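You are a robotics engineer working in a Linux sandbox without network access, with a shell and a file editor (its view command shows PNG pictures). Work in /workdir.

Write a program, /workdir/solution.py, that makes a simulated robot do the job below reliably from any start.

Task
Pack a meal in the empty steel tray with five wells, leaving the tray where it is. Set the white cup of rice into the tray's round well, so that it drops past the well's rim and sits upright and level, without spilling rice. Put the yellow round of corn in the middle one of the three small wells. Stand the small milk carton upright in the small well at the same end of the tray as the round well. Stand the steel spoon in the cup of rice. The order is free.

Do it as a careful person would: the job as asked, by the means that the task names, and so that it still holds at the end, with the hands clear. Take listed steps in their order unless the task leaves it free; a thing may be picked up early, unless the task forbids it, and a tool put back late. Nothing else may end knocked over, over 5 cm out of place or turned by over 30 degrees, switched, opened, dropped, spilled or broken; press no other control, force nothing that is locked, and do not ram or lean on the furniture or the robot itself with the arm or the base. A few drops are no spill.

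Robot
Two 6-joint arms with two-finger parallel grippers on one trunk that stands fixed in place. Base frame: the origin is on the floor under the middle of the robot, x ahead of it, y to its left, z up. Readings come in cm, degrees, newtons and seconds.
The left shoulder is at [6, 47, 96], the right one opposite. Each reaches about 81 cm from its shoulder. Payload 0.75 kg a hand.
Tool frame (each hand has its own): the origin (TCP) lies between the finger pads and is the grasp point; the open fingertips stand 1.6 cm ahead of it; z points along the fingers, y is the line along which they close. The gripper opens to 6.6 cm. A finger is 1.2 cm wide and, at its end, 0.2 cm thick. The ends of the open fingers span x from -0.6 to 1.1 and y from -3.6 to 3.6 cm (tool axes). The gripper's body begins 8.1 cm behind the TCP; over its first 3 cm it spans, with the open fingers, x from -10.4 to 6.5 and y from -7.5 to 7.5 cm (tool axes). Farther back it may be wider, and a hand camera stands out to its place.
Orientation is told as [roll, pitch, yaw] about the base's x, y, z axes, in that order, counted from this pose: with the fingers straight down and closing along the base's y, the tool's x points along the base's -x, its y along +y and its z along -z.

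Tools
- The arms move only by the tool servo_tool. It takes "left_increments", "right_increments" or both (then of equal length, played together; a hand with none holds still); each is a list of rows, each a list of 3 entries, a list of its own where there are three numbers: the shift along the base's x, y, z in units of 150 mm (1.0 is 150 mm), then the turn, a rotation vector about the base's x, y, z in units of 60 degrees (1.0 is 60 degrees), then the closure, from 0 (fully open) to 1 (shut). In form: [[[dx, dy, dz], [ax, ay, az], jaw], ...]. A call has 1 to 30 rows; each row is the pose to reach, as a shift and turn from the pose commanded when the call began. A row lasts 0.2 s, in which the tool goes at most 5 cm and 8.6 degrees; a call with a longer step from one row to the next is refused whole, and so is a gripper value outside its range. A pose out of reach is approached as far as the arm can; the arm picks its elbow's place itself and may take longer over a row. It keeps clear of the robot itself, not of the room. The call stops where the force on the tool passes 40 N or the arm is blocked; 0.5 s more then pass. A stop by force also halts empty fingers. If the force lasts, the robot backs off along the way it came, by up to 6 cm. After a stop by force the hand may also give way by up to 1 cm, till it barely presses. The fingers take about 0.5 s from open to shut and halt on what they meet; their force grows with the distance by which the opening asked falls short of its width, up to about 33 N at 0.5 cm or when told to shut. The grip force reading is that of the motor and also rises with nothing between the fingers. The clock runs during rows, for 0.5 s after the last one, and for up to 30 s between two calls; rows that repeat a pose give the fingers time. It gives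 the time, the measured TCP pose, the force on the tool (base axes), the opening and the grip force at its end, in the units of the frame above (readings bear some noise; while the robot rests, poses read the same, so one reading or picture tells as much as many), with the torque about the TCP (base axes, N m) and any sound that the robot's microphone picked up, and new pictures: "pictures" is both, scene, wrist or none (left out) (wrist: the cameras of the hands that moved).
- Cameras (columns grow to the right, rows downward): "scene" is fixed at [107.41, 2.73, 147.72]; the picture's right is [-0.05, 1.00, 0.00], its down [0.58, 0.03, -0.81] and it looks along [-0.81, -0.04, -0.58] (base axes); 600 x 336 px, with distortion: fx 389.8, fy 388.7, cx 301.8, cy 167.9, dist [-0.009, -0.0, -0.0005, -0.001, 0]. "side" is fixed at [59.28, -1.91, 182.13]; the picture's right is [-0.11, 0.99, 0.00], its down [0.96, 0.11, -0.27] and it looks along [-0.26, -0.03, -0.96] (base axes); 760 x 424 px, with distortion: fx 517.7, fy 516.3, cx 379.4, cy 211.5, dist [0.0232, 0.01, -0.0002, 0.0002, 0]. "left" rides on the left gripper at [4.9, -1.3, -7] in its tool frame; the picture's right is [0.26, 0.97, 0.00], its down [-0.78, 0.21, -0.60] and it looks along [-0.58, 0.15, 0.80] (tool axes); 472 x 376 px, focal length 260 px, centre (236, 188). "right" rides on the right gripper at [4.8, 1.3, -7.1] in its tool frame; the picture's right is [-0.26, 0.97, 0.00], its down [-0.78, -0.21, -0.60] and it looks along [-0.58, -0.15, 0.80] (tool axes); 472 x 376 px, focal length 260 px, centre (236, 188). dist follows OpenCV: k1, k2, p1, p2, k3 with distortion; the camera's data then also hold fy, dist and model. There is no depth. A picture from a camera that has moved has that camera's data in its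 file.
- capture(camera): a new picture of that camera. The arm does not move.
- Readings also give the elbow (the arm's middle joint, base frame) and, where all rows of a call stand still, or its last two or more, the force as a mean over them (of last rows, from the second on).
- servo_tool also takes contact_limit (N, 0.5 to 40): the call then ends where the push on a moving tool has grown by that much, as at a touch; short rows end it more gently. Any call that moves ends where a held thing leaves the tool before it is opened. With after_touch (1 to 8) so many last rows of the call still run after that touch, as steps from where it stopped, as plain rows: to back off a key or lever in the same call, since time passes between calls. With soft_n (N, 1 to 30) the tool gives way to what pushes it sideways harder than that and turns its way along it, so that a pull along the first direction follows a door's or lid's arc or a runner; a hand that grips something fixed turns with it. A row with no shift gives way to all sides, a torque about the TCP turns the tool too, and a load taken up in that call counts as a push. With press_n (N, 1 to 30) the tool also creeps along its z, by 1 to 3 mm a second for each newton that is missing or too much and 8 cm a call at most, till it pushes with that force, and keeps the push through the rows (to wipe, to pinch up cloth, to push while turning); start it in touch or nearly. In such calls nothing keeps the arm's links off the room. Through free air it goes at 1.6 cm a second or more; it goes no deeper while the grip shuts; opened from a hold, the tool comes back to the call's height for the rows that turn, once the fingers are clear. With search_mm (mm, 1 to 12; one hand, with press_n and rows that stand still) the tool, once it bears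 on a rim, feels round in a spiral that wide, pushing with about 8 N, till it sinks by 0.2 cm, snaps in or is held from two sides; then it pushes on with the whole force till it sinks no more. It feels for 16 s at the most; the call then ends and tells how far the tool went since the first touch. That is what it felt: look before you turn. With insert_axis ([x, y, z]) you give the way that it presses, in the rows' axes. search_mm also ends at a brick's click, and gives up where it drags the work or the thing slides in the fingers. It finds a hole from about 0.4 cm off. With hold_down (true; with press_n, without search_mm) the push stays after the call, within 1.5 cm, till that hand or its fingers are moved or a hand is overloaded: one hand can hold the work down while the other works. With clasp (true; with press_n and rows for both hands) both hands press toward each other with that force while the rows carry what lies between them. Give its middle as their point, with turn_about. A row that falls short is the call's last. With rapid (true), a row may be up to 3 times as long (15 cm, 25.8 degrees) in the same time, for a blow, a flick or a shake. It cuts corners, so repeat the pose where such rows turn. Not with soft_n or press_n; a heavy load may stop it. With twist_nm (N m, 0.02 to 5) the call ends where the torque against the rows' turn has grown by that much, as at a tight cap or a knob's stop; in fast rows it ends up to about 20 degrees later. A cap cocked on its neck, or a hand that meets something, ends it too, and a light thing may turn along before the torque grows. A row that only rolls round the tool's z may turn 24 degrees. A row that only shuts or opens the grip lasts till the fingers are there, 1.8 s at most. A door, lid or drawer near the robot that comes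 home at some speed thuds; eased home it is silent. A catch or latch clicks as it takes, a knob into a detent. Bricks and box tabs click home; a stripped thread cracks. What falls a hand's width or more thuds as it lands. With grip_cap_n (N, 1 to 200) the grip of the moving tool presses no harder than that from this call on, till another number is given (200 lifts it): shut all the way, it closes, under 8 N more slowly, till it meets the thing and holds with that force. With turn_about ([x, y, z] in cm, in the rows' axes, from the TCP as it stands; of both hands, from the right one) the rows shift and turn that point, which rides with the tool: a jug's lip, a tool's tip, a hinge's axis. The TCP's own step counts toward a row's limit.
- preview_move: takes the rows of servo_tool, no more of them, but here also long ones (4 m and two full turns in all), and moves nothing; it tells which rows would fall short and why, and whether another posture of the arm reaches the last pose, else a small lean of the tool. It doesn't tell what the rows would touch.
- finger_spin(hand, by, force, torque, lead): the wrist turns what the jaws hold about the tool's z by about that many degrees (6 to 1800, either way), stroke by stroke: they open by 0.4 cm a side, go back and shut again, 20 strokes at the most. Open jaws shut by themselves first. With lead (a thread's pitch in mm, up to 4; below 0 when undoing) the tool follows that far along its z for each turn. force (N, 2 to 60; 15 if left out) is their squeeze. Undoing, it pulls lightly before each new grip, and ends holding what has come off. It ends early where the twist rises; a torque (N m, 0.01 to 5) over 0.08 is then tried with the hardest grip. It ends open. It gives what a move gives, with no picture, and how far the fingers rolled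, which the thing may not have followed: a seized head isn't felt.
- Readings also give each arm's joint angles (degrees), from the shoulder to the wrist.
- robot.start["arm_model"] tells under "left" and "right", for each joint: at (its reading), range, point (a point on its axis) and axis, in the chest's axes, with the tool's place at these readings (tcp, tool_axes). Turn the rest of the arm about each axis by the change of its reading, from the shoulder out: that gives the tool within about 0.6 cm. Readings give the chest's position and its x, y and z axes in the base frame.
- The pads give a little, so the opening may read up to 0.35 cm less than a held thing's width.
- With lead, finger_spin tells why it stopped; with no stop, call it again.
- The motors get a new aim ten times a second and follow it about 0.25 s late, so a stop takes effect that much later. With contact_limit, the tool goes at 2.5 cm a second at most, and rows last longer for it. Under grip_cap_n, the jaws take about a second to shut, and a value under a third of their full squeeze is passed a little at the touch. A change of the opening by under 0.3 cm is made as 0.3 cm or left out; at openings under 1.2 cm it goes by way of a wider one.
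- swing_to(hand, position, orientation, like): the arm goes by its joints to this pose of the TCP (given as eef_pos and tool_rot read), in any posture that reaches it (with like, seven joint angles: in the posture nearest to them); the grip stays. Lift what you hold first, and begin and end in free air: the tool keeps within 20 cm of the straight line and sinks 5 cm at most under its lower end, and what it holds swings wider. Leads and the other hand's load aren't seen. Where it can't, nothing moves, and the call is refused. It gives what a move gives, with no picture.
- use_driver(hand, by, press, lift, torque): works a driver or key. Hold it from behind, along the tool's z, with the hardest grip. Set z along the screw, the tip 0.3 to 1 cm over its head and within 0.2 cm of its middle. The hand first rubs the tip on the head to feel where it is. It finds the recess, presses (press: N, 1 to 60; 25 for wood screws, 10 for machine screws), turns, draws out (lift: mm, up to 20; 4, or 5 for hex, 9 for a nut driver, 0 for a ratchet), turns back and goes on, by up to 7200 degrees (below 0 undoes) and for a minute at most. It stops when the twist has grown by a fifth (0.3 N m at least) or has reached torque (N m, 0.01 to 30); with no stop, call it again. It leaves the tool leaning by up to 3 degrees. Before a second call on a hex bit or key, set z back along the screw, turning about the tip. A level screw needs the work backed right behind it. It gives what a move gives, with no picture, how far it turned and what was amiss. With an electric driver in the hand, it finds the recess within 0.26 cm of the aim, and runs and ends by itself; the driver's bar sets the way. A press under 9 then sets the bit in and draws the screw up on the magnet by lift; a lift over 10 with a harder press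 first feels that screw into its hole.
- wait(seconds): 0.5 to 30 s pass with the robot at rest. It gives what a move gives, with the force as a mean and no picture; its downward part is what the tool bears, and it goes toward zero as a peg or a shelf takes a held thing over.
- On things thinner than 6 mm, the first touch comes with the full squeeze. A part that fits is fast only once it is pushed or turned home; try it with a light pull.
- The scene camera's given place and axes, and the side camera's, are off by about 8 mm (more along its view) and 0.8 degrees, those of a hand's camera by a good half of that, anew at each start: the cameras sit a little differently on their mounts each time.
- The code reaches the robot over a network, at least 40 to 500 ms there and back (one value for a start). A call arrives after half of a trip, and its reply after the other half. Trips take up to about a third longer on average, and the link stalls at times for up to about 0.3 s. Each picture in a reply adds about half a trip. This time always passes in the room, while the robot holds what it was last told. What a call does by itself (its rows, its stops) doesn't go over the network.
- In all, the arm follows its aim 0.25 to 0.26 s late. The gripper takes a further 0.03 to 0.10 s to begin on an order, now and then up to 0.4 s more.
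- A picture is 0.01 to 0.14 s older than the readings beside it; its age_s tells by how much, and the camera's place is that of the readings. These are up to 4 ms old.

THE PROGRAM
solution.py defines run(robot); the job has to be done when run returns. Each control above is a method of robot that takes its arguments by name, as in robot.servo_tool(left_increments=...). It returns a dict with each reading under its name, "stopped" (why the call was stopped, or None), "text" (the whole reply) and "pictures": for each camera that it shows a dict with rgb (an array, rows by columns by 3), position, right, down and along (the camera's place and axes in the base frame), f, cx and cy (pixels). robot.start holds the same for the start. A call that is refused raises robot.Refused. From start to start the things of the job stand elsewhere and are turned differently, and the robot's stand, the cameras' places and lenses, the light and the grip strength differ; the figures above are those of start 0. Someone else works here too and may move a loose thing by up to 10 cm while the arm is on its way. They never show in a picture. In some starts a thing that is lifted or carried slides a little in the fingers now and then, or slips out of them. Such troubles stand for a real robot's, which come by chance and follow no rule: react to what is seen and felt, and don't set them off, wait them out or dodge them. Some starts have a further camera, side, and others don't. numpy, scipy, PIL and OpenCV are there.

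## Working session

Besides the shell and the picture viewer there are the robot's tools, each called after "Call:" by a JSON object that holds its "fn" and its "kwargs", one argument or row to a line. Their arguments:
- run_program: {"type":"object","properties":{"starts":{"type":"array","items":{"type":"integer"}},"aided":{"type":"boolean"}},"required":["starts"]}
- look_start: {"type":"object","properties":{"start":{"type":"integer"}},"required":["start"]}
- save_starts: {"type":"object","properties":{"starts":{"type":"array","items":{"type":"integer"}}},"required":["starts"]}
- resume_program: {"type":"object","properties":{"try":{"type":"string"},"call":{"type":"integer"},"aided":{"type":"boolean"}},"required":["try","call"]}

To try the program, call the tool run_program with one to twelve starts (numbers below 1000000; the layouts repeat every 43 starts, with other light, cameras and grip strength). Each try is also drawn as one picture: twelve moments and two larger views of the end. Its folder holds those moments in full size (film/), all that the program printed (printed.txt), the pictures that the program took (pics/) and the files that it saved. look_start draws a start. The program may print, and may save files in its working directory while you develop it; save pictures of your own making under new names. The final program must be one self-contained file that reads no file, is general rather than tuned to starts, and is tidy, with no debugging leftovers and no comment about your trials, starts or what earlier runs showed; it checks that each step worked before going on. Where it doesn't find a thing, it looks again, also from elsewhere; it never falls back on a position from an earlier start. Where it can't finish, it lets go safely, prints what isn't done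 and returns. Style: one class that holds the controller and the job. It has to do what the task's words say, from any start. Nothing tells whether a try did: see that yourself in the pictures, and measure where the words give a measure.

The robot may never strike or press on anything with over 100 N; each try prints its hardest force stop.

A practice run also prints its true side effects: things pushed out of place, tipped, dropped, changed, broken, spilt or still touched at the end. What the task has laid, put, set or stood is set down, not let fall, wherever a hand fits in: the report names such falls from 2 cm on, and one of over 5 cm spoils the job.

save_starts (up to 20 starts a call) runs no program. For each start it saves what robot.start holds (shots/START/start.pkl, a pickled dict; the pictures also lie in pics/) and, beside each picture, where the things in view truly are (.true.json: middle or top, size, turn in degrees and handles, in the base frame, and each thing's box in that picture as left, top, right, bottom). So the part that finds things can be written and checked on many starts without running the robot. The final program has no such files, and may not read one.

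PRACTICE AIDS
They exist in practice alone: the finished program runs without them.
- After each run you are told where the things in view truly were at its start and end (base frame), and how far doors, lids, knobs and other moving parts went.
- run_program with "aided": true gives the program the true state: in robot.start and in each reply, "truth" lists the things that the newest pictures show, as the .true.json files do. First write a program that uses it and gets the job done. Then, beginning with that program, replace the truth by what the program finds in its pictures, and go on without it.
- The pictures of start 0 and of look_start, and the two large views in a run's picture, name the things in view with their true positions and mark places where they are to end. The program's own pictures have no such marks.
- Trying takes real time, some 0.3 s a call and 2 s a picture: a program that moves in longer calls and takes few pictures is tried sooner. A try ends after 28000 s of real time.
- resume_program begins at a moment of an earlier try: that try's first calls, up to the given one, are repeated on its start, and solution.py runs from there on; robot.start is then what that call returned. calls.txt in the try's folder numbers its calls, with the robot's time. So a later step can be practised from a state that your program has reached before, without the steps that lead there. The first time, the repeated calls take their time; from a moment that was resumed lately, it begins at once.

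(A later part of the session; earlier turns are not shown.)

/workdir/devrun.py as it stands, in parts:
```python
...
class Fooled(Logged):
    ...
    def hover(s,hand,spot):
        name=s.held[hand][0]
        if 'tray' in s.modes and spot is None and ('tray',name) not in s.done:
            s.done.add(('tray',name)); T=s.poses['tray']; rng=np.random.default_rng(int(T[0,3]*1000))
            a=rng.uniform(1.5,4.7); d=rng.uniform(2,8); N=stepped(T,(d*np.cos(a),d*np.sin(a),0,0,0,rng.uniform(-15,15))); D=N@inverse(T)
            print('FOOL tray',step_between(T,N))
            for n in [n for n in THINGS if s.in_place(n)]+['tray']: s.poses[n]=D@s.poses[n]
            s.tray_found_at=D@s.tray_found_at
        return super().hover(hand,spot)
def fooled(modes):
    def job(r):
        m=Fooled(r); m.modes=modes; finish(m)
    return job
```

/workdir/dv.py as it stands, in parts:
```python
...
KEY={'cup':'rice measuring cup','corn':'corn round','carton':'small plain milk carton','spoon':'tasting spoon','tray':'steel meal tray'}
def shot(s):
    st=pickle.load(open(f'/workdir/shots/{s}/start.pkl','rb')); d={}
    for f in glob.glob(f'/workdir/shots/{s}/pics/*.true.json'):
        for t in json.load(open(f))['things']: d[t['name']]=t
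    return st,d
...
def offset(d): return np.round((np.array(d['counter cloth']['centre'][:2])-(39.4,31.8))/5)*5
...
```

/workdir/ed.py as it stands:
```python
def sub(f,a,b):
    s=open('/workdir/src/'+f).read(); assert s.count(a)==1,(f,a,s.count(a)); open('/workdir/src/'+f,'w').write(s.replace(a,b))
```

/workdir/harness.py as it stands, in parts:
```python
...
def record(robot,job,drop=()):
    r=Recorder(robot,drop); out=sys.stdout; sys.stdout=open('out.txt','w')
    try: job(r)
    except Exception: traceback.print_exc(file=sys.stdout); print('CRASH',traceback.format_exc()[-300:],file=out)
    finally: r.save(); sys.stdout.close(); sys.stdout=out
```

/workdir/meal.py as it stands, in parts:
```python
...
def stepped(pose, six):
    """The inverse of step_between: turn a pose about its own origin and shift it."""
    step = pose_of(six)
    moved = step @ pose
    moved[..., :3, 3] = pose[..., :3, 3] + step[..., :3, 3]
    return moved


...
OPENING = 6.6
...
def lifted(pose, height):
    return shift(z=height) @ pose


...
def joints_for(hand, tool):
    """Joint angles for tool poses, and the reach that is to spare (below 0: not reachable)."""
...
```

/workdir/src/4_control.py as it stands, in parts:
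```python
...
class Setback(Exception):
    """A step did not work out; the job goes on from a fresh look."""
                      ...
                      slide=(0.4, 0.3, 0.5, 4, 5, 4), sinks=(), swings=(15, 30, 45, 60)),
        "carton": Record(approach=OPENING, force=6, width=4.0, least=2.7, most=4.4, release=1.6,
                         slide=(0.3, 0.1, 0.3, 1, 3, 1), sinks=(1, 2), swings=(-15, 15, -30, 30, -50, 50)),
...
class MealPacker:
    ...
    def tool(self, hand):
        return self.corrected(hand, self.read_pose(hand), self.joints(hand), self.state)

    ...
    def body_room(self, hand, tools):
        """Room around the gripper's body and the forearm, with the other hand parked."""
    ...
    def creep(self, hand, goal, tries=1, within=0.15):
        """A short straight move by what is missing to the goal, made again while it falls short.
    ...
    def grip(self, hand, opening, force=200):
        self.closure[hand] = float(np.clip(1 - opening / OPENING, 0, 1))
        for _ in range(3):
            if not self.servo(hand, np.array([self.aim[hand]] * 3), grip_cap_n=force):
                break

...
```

Call:
{"fn": "resume_program", "kwargs": {
  "try": "019_start44",
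  "call": 137,
  "aided": true
}}

```text
start 44: the program crashed; ended at 295 s after 3 calls; force stops 0; side effects: portion milk is still touched; picture: runs/020_start44/film.png
truly, at the start (base frame, cm): rice measuring cup middle [44.8, -18.4, 88.5], turned 87.0 degrees; left meal tray round well top [41.1, 0.4, 85.3], turned -90.0 degrees; corn round middle [47.4, 26.4, 86.8], turned 110.0 degrees; left meal tray middle small well top [49.7, 10.4, 85.3], turned -90.0 degrees; small plain milk carton middle [37.9, 23.0, 89.7], turned -126.0 degrees; left meal tray corner well top [40.4, 10.4, 85.3], turned -90.0 degrees; tasting spoon middle [31.7, -0.4, 85.2], turned 90.0 degrees; steel meal tray middle [49.7, 5.0, 87.3], turned -90.0 degrees; counter cloth middle [39.4, 36.9, 85.1], its own corners [[49.5, 30.9, 85.1], [49.4, 31.1, 85.3], [29.4, 31.4, 85.2], [29.4, 31.1, 85.1]], 52% lying open
truly, at the end (base frame, cm): rice measuring cup middle [41.6, 0.3, 88.9], turned 84.0 degrees; left meal tray round well top [41.3, 0.3, 85.3], turned -90.0 degrees; corn round middle [49.7, 10.3, 87.1], turned 104.0 degrees; left meal tray middle small well top [49.8, 10.4, 85.3], turned -90.0 degrees; small plain milk carton middle [37.6, 23.2, 97.1], turned -126.0 degrees; left meal tray corner well top [40.5, 10.3, 85.3], turned -90.0 degrees; tasting spoon middle [31.7, -0.4, 85.2], turned 90.0 degrees; counter cloth middle [39.4, 36.9, 85.1], its own corners [[49.5, 30.9, 85.1], [49.4, 31.1, 85.3], [29.4, 31.4, 85.2], [29.4, 31.1, 85.1]], 52% lying open; steel meal tray middle [49.8, 5.0, 87.3], turned -90.0 degrees; label printer start button middle [58.3, 45.0, 93.2], slid to -0.0 (shut 0.0, open 0.5); packing counter third column first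 drawer middle [48.2, 15.0, 67.1], slid to 0.0 (shut 0.0, open 43.2); cup sealer lever middle [65.2, -40.0, 110.3], turned to -0.0 degrees (shut 0.0, open 63.0); cup sealer switch middle [48.7, -54.5, 89.0], turned to 0.0 degrees (shut 0.0, open 90.0)
truly, parts that move: cup sealer lever turns from 0 (shut) to 63 (open) degrees: -0 at the start, -0 to -0 on the way, -0 at the end; cup sealer switch turns from 0 (shut) to 90 (open) degrees: 0 at the start, 0 to 0 on the way, 0 at the end; packing counter third column first drawer slides from 0 (shut) to 432 (open) mm: 0 at the start, 0 to 0 on the way, 0 at the end; packing counter third column second drawer slides from 0 (shut) to 432 (open) mm: 0 at the start, 0 to 0 on the way, 0 at the end; label printer start button slides from 0 (shut) to 5 (open) mm: -0 at the start, -0 to -0 on the way, -0 at the end
138 292.0 [37.46, 22.95, 92.37] 3.06 9.1 None [([37.7, 23.1, 89.8], 1)]
139 294.7 [37.35, 22.99, 99.62] 3.02 9.6 None [([37.6, 23.2, 97.0], 2)]
Traceback (most recent call last):
  File "solution.py", line 12, in run
    show(k,getattr(robot,n)(**kw))
    ~~~~^^^^^^^^^^^^^^^^^^^^^^^^^^
  File "solution.py", line 7, in show
    print(k,r['t'],r.get('left_eef_pos'),r.get('left_grip_width'),r.get('left_grasp_force'),r.get('stopped'),t)
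            ~^^^^^
KeyError: 't'
```

```bash
cd /workdir; sed -i "s/print(k,r\['t'\]/print(k,r.get('t')/" solution.py; cat solution.py | head -8
```

```text
import pickle, time, numpy as np
FORCE=12
def run(robot):
    log=pickle.load(open('/workdir/runs/019_start44/log.pkl','rb'))
    def show(k,r):
        t=[(x.get('centre'),x.get('tilt')) for x in r.get('truth') or [] if 'milk' in x['name']]
        print(k,r.get('t'),r.get('left_eef_pos'),r.get('left_grip_width'),r.get('left_grasp_force'),r.get('stopped'),t)
    for k in range(138,144):
```

Call:
{"fn": "resume_program", "kwargs": {
  "try": "019_start44",
  "call": 137,
  "aided": true
}}

```text
start 44: the program ran to its end; ended at 304 s after 7 calls; force stops 0; side effects: portion milk is still touched; picture: runs/021_start44/film.png
truly, at the start (base frame, cm): rice measuring cup middle [44.8, -18.4, 88.5], turned 87.0 degrees; left meal tray round well top [41.1, 0.4, 85.3], turned -90.0 degrees; corn round middle [47.4, 26.4, 86.8], turned 110.0 degrees; left meal tray middle small well top [49.7, 10.4, 85.3], turned -90.0 degrees; small plain milk carton middle [37.9, 23.0, 89.7], turned -126.0 degrees; left meal tray corner well top [40.4, 10.4, 85.3], turned -90.0 degrees; tasting spoon middle [31.7, -0.4, 85.2], turned 90.0 degrees; steel meal tray middle [49.7, 5.0, 87.3], turned -90.0 degrees; counter cloth middle [39.4, 36.9, 85.1], its own corners [[49.5, 30.9, 85.1], [49.4, 31.1, 85.3], [29.4, 31.4, 85.2], [29.4, 31.1, 85.1]], 52% lying open
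truly, at the end (base frame, cm): rice measuring cup middle [41.6, 0.3, 88.9], turned 84.0 degrees; left meal tray round well top [41.3, 0.3, 85.3], turned -90.0 degrees; corn round middle [49.7, 10.3, 87.1], turned 104.0 degrees; left meal tray middle small well top [49.8, 10.4, 85.3], turned -90.0 degrees; small plain milk carton middle [40.5, 10.5, 96.9], turned -89.0 degrees; left meal tray corner well top [40.5, 10.3, 85.3], turned -90.0 degrees; tasting spoon middle [31.7, -0.4, 85.2], turned 90.0 degrees; steel meal tray middle [49.8, 5.0, 87.3], turned -90.0 degrees; counter cloth middle [39.4, 36.9, 85.1], its own corners [[49.5, 30.9, 85.1], [49.4, 31.1, 85.3], [29.4, 31.4, 85.2], [29.4, 31.1, 85.1]], 52% lying open; packing counter third column first drawer middle [48.2, 15.0, 67.1], slid to 0.0 (shut 0.0, open 43.2); cup sealer lever middle [65.2, -40.0, 110.3], turned to -0.0 degrees (shut 0.0, open 63.0); cup sealer switch middle [48.7, -54.5, 89.0], turned to 0.0 degrees (shut 0.0, open 90.0)
truly, parts that move: packing counter third column first drawer slides from 0 (shut) to 432 (open) mm: 0 at the start, 0 to 0 on the way, 0 at the end; label printer start button slides from 0 (shut) to 5 (open) mm: -0 at the start, -0 to -0 on the way, -0 at the end; cup sealer lever turns from 0 (shut) to 63 (open) degrees: -0 at the start, -0 to -0 on the way, -0 at the end; cup sealer switch turns from 0 (shut) to 90 (open) degrees: 0 at the start, 0 to 0 on the way, 0 at the end
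138 292.0 [37.46, 22.96, 92.37] 3.06 9.1 None [([37.7, 23.1, 89.8], 1)]
139 294.7 [37.4, 22.95, 99.64] 3.02 9.6 None [([37.6, 23.2, 97.0], 2)]
140 None None None None None [([37.6, 23.2, 97.0], 2)]
141 None None None None None [([37.6, 23.2, 97.1], 2)]
142 None None None None None [([37.7, 23.2, 97.1], 1)]
143 303.1 [40.58, 10.41, 99.94] 3.02 9.9 None [([40.5, 10.4, 97.1], 4)]
0 None None None None None [([40.5, 10.5, 96.9], 4)]
```

```bash
cd /workdir; sed -i "s/^FORCE=12/FORCE=6/" solution.py; python - <<'E'
import pickle
log=pickle.load(open('/workdir/runs/019_start44/log.pkl','rb'))
print(log[0][2]['text'][:1500]); print([k for k in log[0][2]])
E
```

```text
t: 0.0
left_eef_pos: [26.37, 12.14, 110.69]
left_tool_rot: [0.6, 0.4, 0.0]
left_force: [-0.6, -0.1, 0.1]
left_ft_torque: [-0.04, -0.04, -0.05]
left_grip_width: 6.59
left_grasp_force: 0.1
left_joint angles: [59.7, 10.4, 0.0, 67.6, 0.0, 102.7, 59.7]
left_elbow: [11.69, 37.31, 124.42]
right_eef_pos: [28.49, -5.65, 110.55]
right_tool_rot: [-0.7, 0.4, 0.1]
right_force: [-0.5, -0.9, -0.4]
right_ft_torque: [0.0, 0.0, -0.01]
right_grip_width: 6.59
right_grasp_force: 0.0
right_joint angles: [61.5, 28.1, 0.0, 40.8, 0.0, 112.0, 61.4]
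right_elbow: [15.3, -30.0, 119.7]
chest position: [-0.01, -0.01, 96.0]
chest axes: [[1.0, 0.0004, 0.0], [-0.0004, 1.0, 0.0], [0.0, 0.0, 1.0]]
['stopped', 'text', 't', 'left_eef_pos', 'left_tool_rot', 'left_force', 'left_ft_torque', 'left_grip_width', 'left_grasp_force', 'left_joint angles', 'left_elbow', 'right_eef_pos', 'right_tool_rot', 'right_force', 'right_ft_torque', 'right_grip_width', 'right_grasp_force', 'right_joint angles', 'right_elbow', 'chest position', 'chest axes', 'truth', 'pictures', 'arm_model']
```

Call:
{"fn": "resume_program", "kwargs": {
  "try": "019_start44",
  "call": 137,
  "aided": true
}}

```text
start 44: the program ran to its end; ended at 303 s after 7 calls; force stops 0; side effects: portion milk is still touched; portion milk does not stay where it was left; picture: runs/022_start44/film.png
truly, at the start (base frame, cm): rice measuring cup middle [44.8, -18.4, 88.5], turned 87.0 degrees; left meal tray round well top [41.1, 0.4, 85.3], turned -90.0 degrees; corn round middle [47.4, 26.4, 86.8], turned 110.0 degrees; left meal tray middle small well top [49.7, 10.4, 85.3], turned -90.0 degrees; small plain milk carton middle [37.9, 23.0, 89.7], turned -126.0 degrees; left meal tray corner well top [40.4, 10.4, 85.3], turned -90.0 degrees; tasting spoon middle [31.7, -0.4, 85.2], turned 90.0 degrees; steel meal tray middle [49.7, 5.0, 87.3], turned -90.0 degrees; counter cloth middle [39.4, 36.9, 85.1], its own corners [[49.5, 30.9, 85.1], [49.4, 31.1, 85.3], [29.4, 31.4, 85.2], [29.4, 31.1, 85.1]], 52% lying open
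truly, at the end (base frame, cm): rice measuring cup middle [41.6, 0.3, 88.9], turned 84.0 degrees; left meal tray round well top [41.3, 0.3, 85.3], turned -90.0 degrees; corn round middle [49.7, 10.3, 87.1], turned 104.0 degrees; left meal tray middle small well top [49.8, 10.4, 85.3], turned -90.0 degrees; small plain milk carton middle [40.5, 10.5, 97.3], turned -89.0 degrees; left meal tray corner well top [40.5, 10.3, 85.3], turned -90.0 degrees; tasting spoon middle [31.7, -0.4, 85.2], turned 90.0 degrees; steel meal tray middle [49.8, 5.0, 87.3], turned -90.0 degrees; counter cloth middle [39.4, 36.9, 85.1], its own corners [[49.5, 30.9, 85.1], [49.4, 31.1, 85.3], [29.4, 31.4, 85.2], [29.4, 31.1, 85.1]], 52% lying open; packing counter third column first drawer middle [48.2, 15.0, 67.1], slid to 0.0 (shut 0.0, open 43.2); cup sealer lever middle [65.2, -40.0, 110.3], turned to -0.0 degrees (shut 0.0, open 63.0); cup sealer switch middle [48.7, -54.5, 89.0], turned to 0.0 degrees (shut 0.0, open 90.0)
truly, parts that move: packing counter third column first drawer slides from 0 (shut) to 432 (open) mm: 0 at the start, 0 to 0 on the way, 0 at the end; label printer start button slides from 0 (shut) to 5 (open) mm: -0 at the start, -0 to -0 on the way, -0 at the end; cup sealer lever turns from 0 (shut) to 63 (open) degrees: -0 at the start, -0 to -0 on the way, -0 at the end; cup sealer switch turns from 0 (shut) to 90 (open) degrees: 0 at the start, 0 to 0 on the way, 0 at the end
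138 291.8 [37.44, 22.97, 92.34] 3.1 5.1 None [([37.7, 23.1, 89.7], 0)]
139 294.5 [37.39, 22.95, 99.67] 3.1 5.4 None [([37.6, 23.2, 97.1], 2)]
140 None None None None None [([37.6, 23.2, 97.1], 2)]
141 None None None None None [([37.6, 23.2, 97.1], 2)]
142 None None None None None [([37.6, 23.2, 97.1], 2)]
143 302.9 [40.62, 10.43, 99.92] 3.1 5.2 None [([40.5, 10.5, 97.3], 4)]
0 None None None None None [([40.5, 10.5, 97.3], 4)]
```

```bash
cd /workdir; cat > solution.py <<'E'
import pickle, time, numpy as np
FORCE=6
def run(robot):
    log=pickle.load(open('/workdir/runs/019_start44/log.pkl','rb'))
    def show(k,r):
        t=[(x.get('centre'),x.get('tilt')) for x in r.get('truth') or [] if 'milk' in x['name']]
        print(k,r.get('t'),r.get('left_eef_pos')[2],r.get('left_grip_width'),r.get('left_grasp_force'),(r.get('stopped') or '')[:60],t)
        return r.get('stopped')
    for k in (138,139):
        n,kw,_=log[k]; kw=dict(kw)
        if 'grip_cap_n' in kw: kw['grip_cap_n']=FORCE
        show(k,getattr(robot,n)(**kw))
    for i in range(7):
        rows=[[[0.3*np.sin(a*np.pi/15)**2,0,0],[0,0,0],1.0] for a in range(1,16)]
        if show(i,robot.servo_tool(left_increments=rows,pictures='scene')): break
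E
```

```text
(no output)
```

Call:
{"fn": "resume_program", "kwargs": {
  "try": "019_start44",
  "call": 137,
  "aided": true
}}

```text
start 44: the program ran to its end; ended at 321 s after 9 calls; force stops 0; side effects: portion milk is still touched; picture: runs/023_start44/film.png
truly, at the start (base frame, cm): rice measuring cup middle [44.8, -18.4, 88.5], turned 87.0 degrees; left meal tray round well top [41.1, 0.4, 85.3], turned -90.0 degrees; corn round middle [47.4, 26.4, 86.8], turned 110.0 degrees; left meal tray middle small well top [49.7, 10.4, 85.3], turned -90.0 degrees; small plain milk carton middle [37.9, 23.0, 89.7], turned -126.0 degrees; left meal tray corner well top [40.4, 10.4, 85.3], turned -90.0 degrees; tasting spoon middle [31.7, -0.4, 85.2], turned 90.0 degrees; steel meal tray middle [49.7, 5.0, 87.3], turned -90.0 degrees; counter cloth middle [39.4, 36.9, 85.1], its own corners [[49.5, 30.9, 85.1], [49.4, 31.1, 85.3], [29.4, 31.4, 85.2], [29.4, 31.1, 85.1]], 52% lying open
truly, at the end (base frame, cm): rice measuring cup middle [41.6, 0.3, 88.9], turned 84.0 degrees; left meal tray round well top [41.3, 0.3, 85.3], turned -90.0 degrees; corn round middle [49.7, 10.3, 87.1], turned 104.0 degrees; left meal tray middle small well top [49.8, 10.4, 85.3], turned -90.0 degrees; small plain milk carton middle [38.0, 23.2, 97.5], turned -126.0 degrees; left meal tray corner well top [40.5, 10.3, 85.3], turned -90.0 degrees; tasting spoon middle [31.7, -0.4, 85.2], turned 90.0 degrees; counter cloth middle [39.4, 36.9, 85.1], its own corners [[49.5, 30.9, 85.1], [49.4, 31.1, 85.3], [29.4, 31.4, 85.2], [29.4, 31.1, 85.1]], 52% lying open; steel meal tray middle [49.8, 5.0, 87.3], turned -90.0 degrees; label printer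 start button middle [58.3, 45.0, 93.2], slid to -0.0 (shut 0.0, open 0.5); packing counter third column first drawer middle [48.2, 15.0, 67.1], slid to 0.0 (shut 0.0, open 43.2); cup sealer lever middle [65.2, -40.0, 110.3], turned to -0.0 degrees (shut 0.0, open 63.0); cup sealer switch middle [48.7, -54.5, 89.0], turned to 0.0 degrees (shut 0.0, open 90.0)
truly, parts that move: packing counter third column first drawer slides from 0 (shut) to 432 (open) mm: 0 at the start, 0 to 0 on the way, 0 at the end; label printer start button slides from 0 (shut) to 5 (open) mm: -0 at the start, -0 to -0 on the way, -0 at the end; cup sealer lever turns from 0 (shut) to 63 (open) degrees: -0 at the start, -0 to -0 on the way, -0 at the end; cup sealer switch turns from 0 (shut) to 90 (open) degrees: 0 at the start, 0 to 0 on the way, 0 at the end
138 291.8 92.34 3.1 5.1  [([37.7, 23.1, 89.7], 0)]
139 294.5 99.63 3.1 5.4  [([37.6, 23.2, 97.0], 2)]
0 298.2 100.04 3.1 5.4  [([38.0, 23.2, 97.4], 2)]
1 302.0 99.94 3.1 5.4  [([38.1, 23.2, 97.3], 2)]
2 305.9 99.96 3.1 5.5  [([38.0, 23.2, 97.4], 2)]
3 309.7 100.05 3.1 6.3  [([38.0, 23.2, 97.4], 2)]
4 313.6 100.03 3.1 6.1  [([38.0, 23.2, 97.4], 2)]
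5 317.4 100.01 3.1 5.4  [([38.1, 23.2, 97.4], 2)]
6 321.2 100.05 3.1 5.7  [([38.0, 23.2, 97.5], 2)]
```

```bash
cd /workdir; sed -i "s/^FORCE=6/FORCE=200/; s/range(7)/range(1)/" solution.py
```

```text
(no output)
```

Call:
{"fn": "resume_program", "kwargs": {
  "try": "019_start44",
  "call": 137,
  "aided": true
}}

```text
start 44: the program ran to its end; ended at 296 s after 3 calls; force stops 0; side effects: portion milk broken; portion milk is still touched; picture: runs/024_start44/film.png
truly, at the start (base frame, cm): rice measuring cup middle [44.8, -18.4, 88.5], turned 87.0 degrees; left meal tray round well top [41.1, 0.4, 85.3], turned -90.0 degrees; corn round middle [47.4, 26.4, 86.8], turned 110.0 degrees; left meal tray middle small well top [49.7, 10.4, 85.3], turned -90.0 degrees; small plain milk carton middle [37.9, 23.0, 89.7], turned -126.0 degrees; left meal tray corner well top [40.4, 10.4, 85.3], turned -90.0 degrees; tasting spoon middle [31.7, -0.4, 85.2], turned 90.0 degrees; steel meal tray middle [49.7, 5.0, 87.3], turned -90.0 degrees; counter cloth middle [39.4, 36.9, 85.1], its own corners [[49.5, 30.9, 85.1], [49.4, 31.1, 85.3], [29.4, 31.4, 85.2], [29.4, 31.1, 85.1]], 52% lying open
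truly, at the end (base frame, cm): rice measuring cup middle [41.6, 0.3, 88.9], turned 84.0 degrees; left meal tray round well top [41.3, 0.3, 85.3], turned -90.0 degrees; corn round middle [49.7, 10.3, 87.1], turned 104.0 degrees; left meal tray middle small well top [49.8, 10.4, 85.3], turned -90.0 degrees; small plain milk carton middle [38.0, 23.3, 97.3], turned -126.0 degrees; left meal tray corner well top [40.5, 10.3, 85.3], turned -90.0 degrees; tasting spoon middle [31.7, -0.4, 85.2], turned 90.0 degrees; counter cloth middle [39.4, 36.9, 85.1], its own corners [[49.5, 30.9, 85.1], [49.4, 31.1, 85.3], [29.4, 31.4, 85.2], [29.4, 31.1, 85.1]], 52% lying open; steel meal tray middle [49.8, 5.0, 87.3], turned -90.0 degrees; label printer start button middle [58.3, 45.0, 93.2], slid to -0.0 (shut 0.0, open 0.5); packing counter third column first drawer middle [48.2, 15.0, 67.1], slid to 0.0 (shut 0.0, open 43.2); cup sealer lever middle [65.2, -40.0, 110.3], turned to -0.0 degrees (shut 0.0, open 63.0); cup sealer switch middle [48.7, -54.5, 89.0], turned to 0.0 degrees (shut 0.0, open 90.0)
truly, parts that move: packing counter third column first drawer slides from 0 (shut) to 432 (open) mm: 0 at the start, 0 to 0 on the way, 0 at the end; label printer start button slides from 0 (shut) to 5 (open) mm: -0 at the start, -0 to -0 on the way, -0 at the end; cup sealer lever turns from 0 (shut) to 63 (open) degrees: -0 at the start, -0 to -0 on the way, -0 at the end; cup sealer switch turns from 0 (shut) to 90 (open) degrees: 0 at the start, 0 to 0 on the way, 0 at the end
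138 289.8 92.45 2.52 28.3  [([37.7, 23.1, 89.8], 0)]
139 292.5 99.66 2.52 28.6  [([37.6, 23.3, 97.0], 3)]
0 296.2 100.02 2.52 29.2  [([38.0, 23.3, 97.3], 3)]
```

```bash
cd /workdir; python rep.py runs/019_start4[578] runs/019_start50 | cut -c1-170; grep -h FOOL runs/019*/out.txt | wc -l
```

```text
== 019_start45 corn 0.1 z87.1 t0|cup 0.4 z88.9 t0|cart 0.1 z90.1 t0|spoon r4.6 z92.9 t58 minlik 0.46 The meal is packed. cpu 68 t 387.8
   [29 t80] doubt corn [40.21 20.39 86.88] y-1 t0 TRUE d[-7.59  0.99  0.08] y162 t0 0.00
   Setback: the corn is no longer where it was.
   [73 t156] doubt cup [ 34.7  -29.27  88.66] y-12 t0 TRUE d[-9.4   4.43  0.16] y-169 t0 0.00
   Setback: the cup is no longer where it was.
   [116 t227] doubt carton [30.69  2.34 89.82] y150 t0 TRUE d[-9.31 -4.46  0.12] y158 t0 0.00
   Setback: the carton is no longer where it was.
   [163 t306] doubt spoon [ 38.37 -12.96  85.29] y-91 t0 TRUE d[ 0.47 -0.66  0.09] y-94 t3 0.00
   Setback: the spoon is no longer where it was.
== 019_start47 corn 0.2 z87.1 t0|cup 0.3 z88.9 t0|cart 0.4 z90.1 t0|spoon r4.7 z93.3 t60 minlik 0.49 The meal is packed. cpu 70 t 458.8
   [31 t98] doubt corn [57.65  8.93 86.91] y15 t0 TRUE d[ 6.75 -2.57  0.11] y68 t0 0.00
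   Setback: the corn is no longer where it was.
   [72 t180] doubt cup [ 39.4  -34.59  88.54] y7 t0 TRUE d[-3.7  -8.39  0.04] y-173 t0 0.00
   Setback: the cup is no longer where it was.
   [117 t271] doubt carton [33.86  4.16 89.72] y160 t0 TRUE d[1.86 4.46 0.02] y147 t0 0.00
   Setback: the carton is no longer where it was.
   [157 t357] doubt spoon [29.73 -6.57 85.37] y91 t0 TRUE d[-7.27  5.33  0.17] y90 t3 0.00
   Setback: the spoon is no longer where it was.
== 019_start48 corn 0.4 z87.1 t0|cup 0.2 z88.9 t0|cart 0.6 z90.1 t0|spoon r4.5 z92.9 t58 minlik 0.29 The meal is packed. cpu 79 t 522.4
   [29 t81] doubt corn [55.95  7.29 86.84] y3 t0 TRUE d[ 5.75 -4.11  0.04] y69 t0 0.00
   Setback: the corn is no longer where it was.
   [109 t218] doubt cup [ 40.93 -46.87  88.61] y-14 t0 TRUE d[-8.97 -4.37  0.11] y178 t0 0.00
   Setback: the cup is no longer where it was.
   [128 t256] stop right stopped in row 10 (right hand): the held thing left the tool; the commanded pose is now th [   1.8   12.7   87.3    0.4   84.9 -132.3]
   Setback: the right arm stopped in row 10 (right hand): the held thing left the tool.
   [173 t336] doubt carton [53.39  7.89 89.83] y154 t0 TRUE d[10.09 -0.71  0.13] y-12 t0 0.00
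   Setback: the carton is no longer where it was.
   [220 t425] doubt spoon [ 38.92 -12.4   85.41] y-45 t0 TRUE d[ 0.62 -1.5   0.21] y-57 t3 0.00
   Setback: the spoon is no longer where it was.
== 019_start50 corn 0.2 z87.1 t0|cup 0.3 z88.9 t0|cart 0.3 z90.1 t0|spoon r4.1 z93.3 t114 minlik 0.41 The meal is packed. cpu 69 t 420.2
   [32 t88] doubt corn [31.13 25.62 86.79] y16 t0 TRUE d[-12.97  -0.38  -0.01] y-18 t0 0.00
   Setback: the corn is no longer where it was.
   [76 t164] doubt cup [ 32.99 -28.34  88.48] y7 t0 TRUE d[-2.61  0.96 -0.02] y108 t0 0.00
   Setback: the cup is no longer where it was.
   [123 t247] doubt carton [32.41 13.28 89.71] y106 t0 TRUE d[-4.69  5.58  0.01] y112 t0 0.00
   Setback: the carton is no longer where it was.
   [168 t323] doubt spoon [ 32.7  -18.68  85.38] y52 t0 TRUE d[-2.3  -4.18  0.18] y72 t3 0.00
   Setback: the spoon is no longer where it was.
20
```

```bash
cd /workdir; sed -i "s/^FORCE=200/FORCE=17/" solution.py
```

```text
(no output)
```

Call:
{"fn": "resume_program", "kwargs": {
  "try": "019_start44",
  "call": 137,
  "aided": true
}}

```text
start 44: the program ran to its end; ended at 298 s after 3 calls; force stops 0; side effects: portion milk is still touched; picture: runs/025_start44/film.png
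truly, at the start (base frame, cm): rice measuring cup middle [44.8, -18.4, 88.5], turned 87.0 degrees; left meal tray round well top [41.1, 0.4, 85.3], turned -90.0 degrees; corn round middle [47.4, 26.4, 86.8], turned 110.0 degrees; left meal tray middle small well top [49.7, 10.4, 85.3], turned -90.0 degrees; small plain milk carton middle [37.9, 23.0, 89.7], turned -126.0 degrees; left meal tray corner well top [40.4, 10.4, 85.3], turned -90.0 degrees; tasting spoon middle [31.7, -0.4, 85.2], turned 90.0 degrees; steel meal tray middle [49.7, 5.0, 87.3], turned -90.0 degrees; counter cloth middle [39.4, 36.9, 85.1], its own corners [[49.5, 30.9, 85.1], [49.4, 31.1, 85.3], [29.4, 31.4, 85.2], [29.4, 31.1, 85.1]], 52% lying open
truly, at the end (base frame, cm): rice measuring cup middle [41.6, 0.3, 88.9], turned 84.0 degrees; left meal tray round well top [41.3, 0.3, 85.3], turned -90.0 degrees; corn round middle [49.7, 10.3, 87.1], turned 104.0 degrees; left meal tray middle small well top [49.8, 10.4, 85.3], turned -90.0 degrees; small plain milk carton middle [38.0, 23.1, 97.4], turned -126.0 degrees; left meal tray corner well top [40.5, 10.3, 85.3], turned -90.0 degrees; tasting spoon middle [31.7, -0.4, 85.2], turned 90.0 degrees; counter cloth middle [39.4, 36.9, 85.1], its own corners [[49.5, 30.9, 85.1], [49.4, 31.1, 85.3], [29.4, 31.4, 85.2], [29.4, 31.1, 85.1]], 52% lying open; steel meal tray middle [49.8, 5.0, 87.3], turned -90.0 degrees; label printer start button middle [58.3, 45.0, 93.2], slid to -0.0 (shut 0.0, open 0.5); packing counter third column first drawer middle [48.2, 15.0, 67.1], slid to 0.0 (shut 0.0, open 43.2); cup sealer lever middle [65.2, -40.0, 110.3], turned to -0.0 degrees (shut 0.0, open 63.0); cup sealer switch middle [48.7, -54.5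, 89.0], turned to 0.0 degrees (shut 0.0, open 90.0)
truly, parts that move: packing counter third column first drawer slides from 0 (shut) to 432 (open) mm: 0 at the start, 0 to 0 on the way, 0 at the end; label printer start button slides from 0 (shut) to 5 (open) mm: -0 at the start, -0 to -0 on the way, -0 at the end; cup sealer lever turns from 0 (shut) to 63 (open) degrees: -0 at the start, -0 to -0 on the way, -0 at the end; cup sealer switch turns from 0 (shut) to 90 (open) degrees: 0 at the start, 0 to 0 on the way, 0 at the end
138 291.0 92.39 2.99 14.6  [([37.7, 23.1, 89.8], 1)]
139 293.7 99.63 2.99 14.8  [([37.6, 23.3, 97.0], 2)]
0 297.4 100.02 2.99 15.4  [([38.0, 23.1, 97.4], 1)]
```

```bash
cd /workdir; python - <<'E'
from ed import sub
sub('4_control.py','''"carton": Record(approach=OPENING, force=6,''','''"carton": Record(approach=OPENING, force=10,''')
s=open('devrun.py').read()
s=s.replace('''        return super().hover(hand,spot)
''','''        if 'drop' in s.modes and name in ('corn','carton') and ('drop',name) not in s.done:
            s.done.add(('drop',name)); tool=s.tool(hand); best=None
            for sign in (1,-1):
                a=sign*(60 if name=='corn' else 45)
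                goal=lifted(stepped(tool,(0,0,0,*(a*tool[:3,1]))),-2.5 if name=='corn' else -3.5)
                sc=min(joints_for(hand,goal[None])[1][0],s.body_room(hand,goal[None])[0])
                if best is None or sc>best[0]: best=sc,goal
            print('DROP',name,best[0])
            if best[0]>0.5:
                s.creep(hand,best[1]); s.grip(hand,OPENING); raise Setback('dropped on purpose')
        return super().hover(hand,spot)
''')
open('devrun.py','w').write(s)
E
sh build.sh; cat > solution.py <<'E'
import sys; sys.path.insert(0,'/workdir')
import harness, devrun
def run(robot): harness.record(robot,devrun.fooled(('drop',)))
E
python -c "import devrun"; python - <<'E'
from dv import *
for s in range(33):
    st,d=shot(s); f=offset(d)[0]+29; print(s,[round(d[KEY[n]]['centre'][0]-f) for n in ('corn','carton')],end='; ')
E
```

```text
0 [28, 6]; 1 [18, 9]; 2 [19, 11]; 3 [11, 5]; 4 [22, 3]; 5 [16, 9]; 6 [19, 6]; 7 [15, 8]; 8 [22, 5]; 9 [19, 6]; 10 [26, 8]; 11 [13, 6]; 12 [20, 9]; 13 [11, 2]; 14 [22, 5]; 15 [13, 6]; 16 [14, 11]; 17 [13, 5]; 18 [20, 10]; 19 [9, 3]; 20 [13, 2]; 21 [8, 2]; 22 [23, 12]; 23 [15, 6]; 24 [22, 11]; 25 [23, 7]; 26 [16, 8]; 27 [14, 2]; 28 [20, 9]; 29 [21, 10]; 30 [6, 3]; 31 [12, 3]; 32 [24, 10]; 
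```

Call:
{"fn": "run_program", "kwargs": {
  "starts": [65,67,59],
  "aided": true
}}

```text
start 65: the program ran to its end; ended at 385 s after 204 calls; force stops 0; side effects: none; picture: runs/026_start65/film.png
truly, at the start (base frame, cm): rice measuring cup middle [45.1, -38.7, 88.5], turned -62.0 degrees; left meal tray round well top [54.4, -5.6, 85.3], turned 179.0 degrees; corn round middle [57.0, 9.4, 86.8], turned 25.0 degrees; left meal tray middle small well top [64.2, -14.4, 85.3], turned 179.0 degrees; small plain milk carton middle [46.4, 5.5, 89.7], turned 110.0 degrees; left meal tray corner well top [64.4, -5.1, 85.3], turned 179.0 degrees; tasting spoon middle [37.4, -8.5, 85.2], turned 112.0 degrees; steel meal tray middle [58.8, -14.3, 87.3], turned 179.0 degrees; counter cloth middle [44.4, 31.8, 85.1], its own corners [[54.5, 25.9, 85.1], [54.4, 26.1, 85.3], [34.4, 26.4, 85.2], [34.5, 26.1, 85.1]], 52% lying open
truly, at the end (base frame, cm): rice measuring cup middle [54.7, -5.4, 88.9], turned -38.0 degrees; left meal tray round well top [54.4, -5.6, 85.3], turned 179.0 degrees; corn round middle [64.1, -14.5, 87.1], turned -18.0 degrees; left meal tray middle small well top [64.2, -14.4, 85.3], turned 179.0 degrees; small plain milk carton middle [64.8, -5.6, 90.1], turned 147.0 degrees; tasting spoon middle [50.6, -4.7, 93.4], turned -8.0 degrees; counter cloth middle [44.4, 31.8, 85.1], its own corners [[54.5, 25.9, 85.1], [54.4, 26.1, 85.3], [34.4, 26.4, 85.2], [34.5, 26.1, 85.1]], 52% lying open; label printer start button middle [63.3, 40.0, 93.2], slid to -0.0 (shut 0.0, open 0.5); cup sealer switch middle [53.7, -59.5, 89.0], turned to 0.0 degrees (shut 0.0, open 90.0); cup sealer lever middle [70.2, -45.0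, 110.3], turned to -0.0 degrees (shut 0.0, open 63.0); steel meal tray middle [58.8, -14.3, 87.3], turned 179.0 degrees
truly, parts that move: label printer start button slides from 0 (shut) to 5 (open) mm: -0 at the start, -0 to -0 on the way, -0 at the end; cup sealer lever turns from 0 (shut) to 63 (open) degrees: -0 at the start, -0 to -0 on the way, -0 at the end; cup sealer switch turns from 0 (shut) to 90 (open) degrees: 0 at the start, 0 to 0 on the way, 0 at the end; packing counter third column first drawer slides from 0 (shut) to 432 (open) mm: 0 at the start, 0 to 0 on the way, 0 at the end; sealing film roll turns from 0 (shut) to 360 (open) degrees: 0 at the start, 0 to 0 on the way, 0 at the end

start 67: the program ran to its end; ended at 466 s after 250 calls; force stops 0; side effects: none; picture: runs/026_start67/film.png
truly, at the start (base frame, cm): rice measuring cup middle [40.4, -28.4, 88.5], turned 174.0 degrees; left meal tray round well top [63.7, -12.6, 85.3], turned -8.0 degrees; corn round middle [50.5, 21.4, 86.8], turned -65.0 degrees; left meal tray middle small well top [55.1, -2.7, 85.3], turned -8.0 degrees; small plain milk carton middle [39.7, 15.5, 89.7], turned -59.0 degrees; left meal tray corner well top [53.7, -11.9, 85.3], turned -8.0 degrees; tasting spoon middle [39.5, -11.2, 85.2], turned 75.0 degrees; counter cloth middle [39.4, 31.9, 85.1], its own corners [[49.5, 25.9, 85.1], [49.4, 26.1, 85.3], [29.4, 26.4, 85.2], [29.4, 26.1, 85.1]], 52% lying open; steel meal tray middle [60.4, -3.5, 87.3], turned -8.0 degrees
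truly, at the end (base frame, cm): rice measuring cup middle [64.5, -12.4, 88.9], turned -153.0 degrees; left meal tray round well top [64.1, -12.4, 85.3], turned -7.0 degrees; corn round middle [55.3, -2.5, 87.1], turned 8.0 degrees; left meal tray middle small well top [55.2, -2.6, 85.3], turned -7.0 degrees; small plain milk carton middle [55.0, -11.8, 90.1], turned -97.0 degrees; left meal tray corner well top [54.1, -11.9, 85.3], turned -7.0 degrees; tasting spoon middle [63.2, -16.1, 93.0], turned 75.0 degrees; counter cloth middle [39.4, 31.9, 85.1], its own corners [[49.5, 25.9, 85.1], [49.4, 26.1, 85.3], [29.4, 26.4, 85.2], [29.4, 26.1, 85.1]], 52% lying open; label printer start button middle [58.3, 40.0, 93.2], slid to -0.0 (shut 0.0, open 0.5); cup sealer lever middle [65.2, -45.0, 110.3], turned to -0.0 degrees (shut 0.0, open 63.0); cup sealer switch middle [48.7, -59.5, 89.0], turned to 0.0 degrees (shut 0.0, open 90.0)
truly, parts that move: cup sealer lever turns from 0 (shut) to 63 (open) degrees: -0 at the start, -0 to -0 on the way, -0 at the end; cup sealer switch turns from 0 (shut) to 90 (open) degrees: 0 at the start, 0 to 0 on the way, 0 at the end; label printer start button slides from 0 (shut) to 5 (open) mm: -0 at the start, -0 to -0 on the way, -0 at the end; packing counter third column first drawer slides from 0 (shut) to 432 (open) mm: 0 at the start, 0 to 0 on the way, 0 at the end; sealing film roll turns from 0 (shut) to 360 (open) degrees: 0 at the start, 0 to 0 on the way, 0 at the end

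start 59: the program ran to its end; ended at 535 s after 246 calls; force stops 0; side effects: none; picture: runs/026_start59/film.png
truly, at the start (base frame, cm): rice measuring cup middle [46.2, -29.3, 88.5], turned -96.0 degrees; left meal tray round well top [49.8, -9.6, 85.3], turned -90.0 degrees; corn round middle [43.4, 14.2, 86.8], turned -47.0 degrees; left meal tray middle small well top [58.4, 0.4, 85.3], turned -90.0 degrees; small plain milk carton middle [39.7, 4.5, 89.7], turned 46.0 degrees; left meal tray corner well top [49.1, 0.4, 85.3], turned -90.0 degrees; tasting spoon middle [35.3, -17.3, 85.2], turned 113.0 degrees; counter cloth middle [39.4, 26.8, 85.1], its own corners [[49.5, 20.9, 85.1], [49.4, 21.1, 85.3], [29.4, 21.4, 85.2], [29.5, 21.1, 85.1]], 52% lying open; steel meal tray middle [58.4, -5.0, 87.3], turned -90.0 degrees; label printer start button middle [58.3, 35.0, 93.2], slid to -0.0 (shut 0.0, open 0.5)
truly, at the end (base frame, cm): rice measuring cup middle [50.0, -9.1, 88.9], turned -96.0 degrees; left meal tray round well top [49.8, -9.1, 85.3], turned -90.0 degrees; corn round middle [58.4, 0.6, 87.1], turned 70.0 degrees; left meal tray middle small well top [58.3, 1.0, 85.3], turned -90.0 degrees; small plain milk carton middle [49.5, 0.8, 90.1], turned 92.0 degrees; left meal tray corner well top [49.0, 0.9, 85.3], turned -90.0 degrees; tasting spoon middle [54.2, -10.5, 92.8], turned 158.0 degrees; counter cloth middle [39.4, 26.8, 85.1], its own corners [[49.5, 20.9, 85.1], [49.4, 21.1, 85.3], [29.4, 21.4, 85.2], [29.5, 21.1, 85.1]], 52% lying open; label printer start button middle [58.3, 35.0, 93.2], slid to -0.0 (shut 0.0, open 0.5); cup sealer lever middle [65.2, -50.0, 110.3], turned to -0.0 degrees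 (shut 0.0, open 63.0)
truly, parts that move: label printer start button slides from 0 (shut) to 5 (open) mm: -0 at the start, -0 to -0 on the way, -0 at the end; cup sealer lever turns from 0 (shut) to 63 (open) degrees: -0 at the start, -0 to -0 on the way, -0 at the end; packing counter third column first drawer slides from 0 (shut) to 432 (open) mm: 0 at the start, 0 to 0 on the way, 0 at the end; cup sealer switch turns from 0 (shut) to 90 (open) degrees: 0 at the start, 0 to 0 on the way, 0 at the end
```

```bash
cd /workdir; for r in 65 67 59; do echo == $r; grep -v rival runs/026_start$r/out.txt | grep -A11 DROP | grep -vE 'at grip|Setback: dropped|put plan' | cut -c1-150; done
```

```text
== 65
DROP corn -4.160364313194442
[49 t112] load corn [40.43 15.41 94.49] y1 t2 TRUE d[-0.07  0.21  0.09] y25 t2 0.54 [-0.09  0.03  0.08  0.16 -0.39  0.08] 4.83
[53 t122] at put corn [-0.07 -0.17  0.01 -0.58 -0.05 -0.34] 7.10
[60 t131] believe corn [40.52 14.75 87.08] y-0 t0 TRUE d[0.02 0.15 0.28] y23 t0 0.65
[60 t131] plan corn right m0.88 pick[39.99 14.24 88.74] t40 put[ 63.54 -14.41  89.96] t40 e1.2 
[65 t149] believe corn [40.18 14.39 87.01] y-0 t0 TRUE d[-0.32 -0.21  0.21] y23 t0 0.58
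[69 t154] believe corn [40.21 14.42 86.89] y-0 t0 TRUE d[-0.29 -0.18  0.09] y23 t0 0.61
[75 t164] shut corn 4.86 4.00
[79 t167] load corn [40.08 13.2  93.36] y-1 t1 TRUE d[-0.32 -0.   -0.04] y22 t1 0.54 [0.12 0.14 0.07 0.12 1.42 0.09] 4.86
[84 t176] load corn [ 64.07 -14.39  93.65] y-42 t2 TRUE d[ 0.07  0.01 -0.05] y-21 t3 0.66 [ 0.04 -0.    0.19 -0.09  1.47 -0.07] 4.83
--
DROP carton -4.50696921658372
[153 t282] load carton [63.   -5.92 94.75] y150 t3 TRUE d[-0.    0.28 -0.15] y148 t2 0.55 [ 0.4  -0.2  -0.28  0.25  4.37 -0.65] 3.83
[160 t296] at put carton [ 0.22 -0.06 -0.07  0.49 -0.3  -0.4 ] 7.20
[168 t309] believe corn [ 64.12 -14.49  86.92] y-41 t0 TRUE d[ 0.02  0.01 -0.18] y-18 t0 0.59
[168 t309] believe cup [54.56 -5.42 89.04] y29 t0 TRUE d[-0.04 -0.02  0.14] y-38 t0 0.61
[168 t309] believe carton [64.83 -5.34 89.81] y147 t0 TRUE d[ 0.03  0.26 -0.29] y147 t0 0.51
[168 t309] plan spoon right m1.00 pick[ 38.68 -11.98  86.52] t15 put[48.48 -4.33 96.47] t95 e0.0 
[170 t314] believe spoon [37.28 -8.69 85.34] y112 t0 TRUE d[-0.12 -0.19  0.14] y112 t3 0.46
[174 t321] believe spoon [37.19 -8.64 85.34] y112 t0 TRUE d[-0.21 -0.14  0.14] y112 t3 0.50
[180 t336] shut spoon 0.95 23.30
== 67
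DROP corn 0.6846737073281104
[53 t124] believe corn [50.15 22.53 87.42] y-94 t90 TRUE d[ 0.25 -0.07  0.12] y-93 t90 0.39
[53 t124] plan corn left m0.38 pick[48.56 22.74 87.83] t38 put[48.5  17.43 88.4 ] t55 e0 RELAY
[56 t140] believe corn [50.37 22.64 87.42] y-92 t90 TRUE d[0.47 0.04 0.12] y-93 t90 0.60
[60 t145] believe corn [50.37 22.67 87.47] y-92 t90 TRUE d[0.47 0.07 0.17] y-93 t90 0.61
[65 t154] shut corn 4.65 3.60
[69 t156] load corn [50.21 22.7  94.73] y-94 t86 TRUE d[0.11 0.1  0.13] y-93 t89 0.43 [-0.08  0.07 -0.04 -0.51 -2.97  0.68] 4.65
[74 t166] load corn [48.31 17.07 94.31] y-1 t2 TRUE d[ 0.31 -0.03  0.11] y32 t2 0.47 [ 0.14 -0.03  0.25  0.37  0.74 -0.49] 4.65
[78 t175] at put corn [ 0.04 -0.21 -0.14 -0.27 -0.43 -0.21] 7.60
--
DROP carton -3.3382123870500067
[198 t362] load carton [ 53.37 -12.01  95.36] y82 t5 TRUE d[-0.13 -0.11  0.16] y-98 t3 0.41 [-0.48  0.15 -0.58  0.37 -2.08  0.21] 3.80
[203 t374] at put carton [ 0.16  0.16  0.28  0.33 -0.77 -0.07] 7.00
[210 t382] believe corn [55.42 -2.62 87.49] y-28 t0 TRUE d[ 0.12 -0.12  0.39] y8 t0 0.54
[210 t382] believe cup [ 64.5  -12.47  89.28] y37 t0 TRUE d[ 0.   -0.07  0.38] y-153 t0 0.57
[210 t382] believe carton [ 55.16 -11.88  90.42] y84 t0 TRUE d[ 0.16 -0.08  0.32] y-97 t0 0.30
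[210 t382] plan spoon right m1.00 pick[ 38.28 -16.82  86.34] t30 put[ 61.18 -18.2   98.26] t80 e0.0 
[213 t395] believe spoon [ 39.66 -11.35  85.32] y76 t0 TRUE d[ 0.16 -0.15  0.12] y75 t3 0.51
[217 t401] believe spoon [ 39.64 -11.44  85.25] y75 t0 TRUE d[ 0.14 -0.24  0.05] y75 t3 0.55
[224 t416] shut spoon 1.06 24.70
== 59
DROP corn 3.0751016897096974
[52 t128] doubt corn [42.22 15.18 87.66] y87 t90 TRUE d[0.22 0.68 0.36] y-1 t90 0.33
[54 t134] believe corn [41.95 14.75 87.48] y-1 t90 TRUE d[-0.05  0.25  0.18] y-1 t90 0.48
[54 t134] plan cup right m1.00 pick[ 42.8  -32.11  91.34] t0 put[ 46.42 -12.39  91.65] t0 e0 
[57 t153] believe cup [ 46.25 -29.24  88.83] y-0 t0 TRUE d[0.05 0.06 0.33] y-96 t0 0.64
[60 t157] believe cup [ 46.28 -29.25  88.77] y-0 t0 TRUE d[0.08 0.05 0.27] y-96 t0 0.61
[64 t166] shut cup 1.56 22.00
[68 t168] load cup [ 45.89 -29.72  95.34] y-2 t11 TRUE d[ 0.19 -0.22  0.34] y-96 t10 0.61 [ 0.29  0.89  0.48 -8.68  0.99  1.06] 1.41
[72 t174] load cup [49.66 -9.38 95.51] y1 t4 TRUE d[0.06 0.12 0.41] y-95 t1 0.56 [-0.51 -0.35  0.24  2.57 -2.85 -0.99] 1.41
--
DROP carton 1.7990671115947947
[112 t264] believe carton [37.4   4.9  87.25] y-102 t90 TRUE d[0.   0.3  0.25] y124 t90 0.48
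[112 t264] plan corn right m0.92 pick[41.81 12.75 87.89] t38 put[37.07 -4.   88.8 ] t55 e0 RELAY
[115 t277] believe corn [41.8  14.71 87.52] y-1 t90 TRUE d[-0.2   0.21  0.22] y-1 t90 0.59
[119 t282] believe corn [41.81 14.68 87.62] y-1 t90 TRUE d[-0.19  0.18  0.32] y-1 t90 0.62
[124 t292] shut corn 4.64 6.40
[128 t295] load corn [41.16 14.03 93.08] y-0 t90 TRUE d[-0.14  0.53  0.38] y-2 t89 0.55 [ 0.54  0.01 -0.07 -0.16  2.8   0.27] 4.64
[133 t306] load corn [37.41 -4.24 94.46] y91 t2 TRUE d[0.01 0.06 0.26] y53 t3 0.63 [-0.47  0.01 -0.04 -0.04 -1.93  0.07] 4.64
[139 t319] at put corn [ 0.1   0.09  0.17  0.38 -0.78  0.47] 8.40
```

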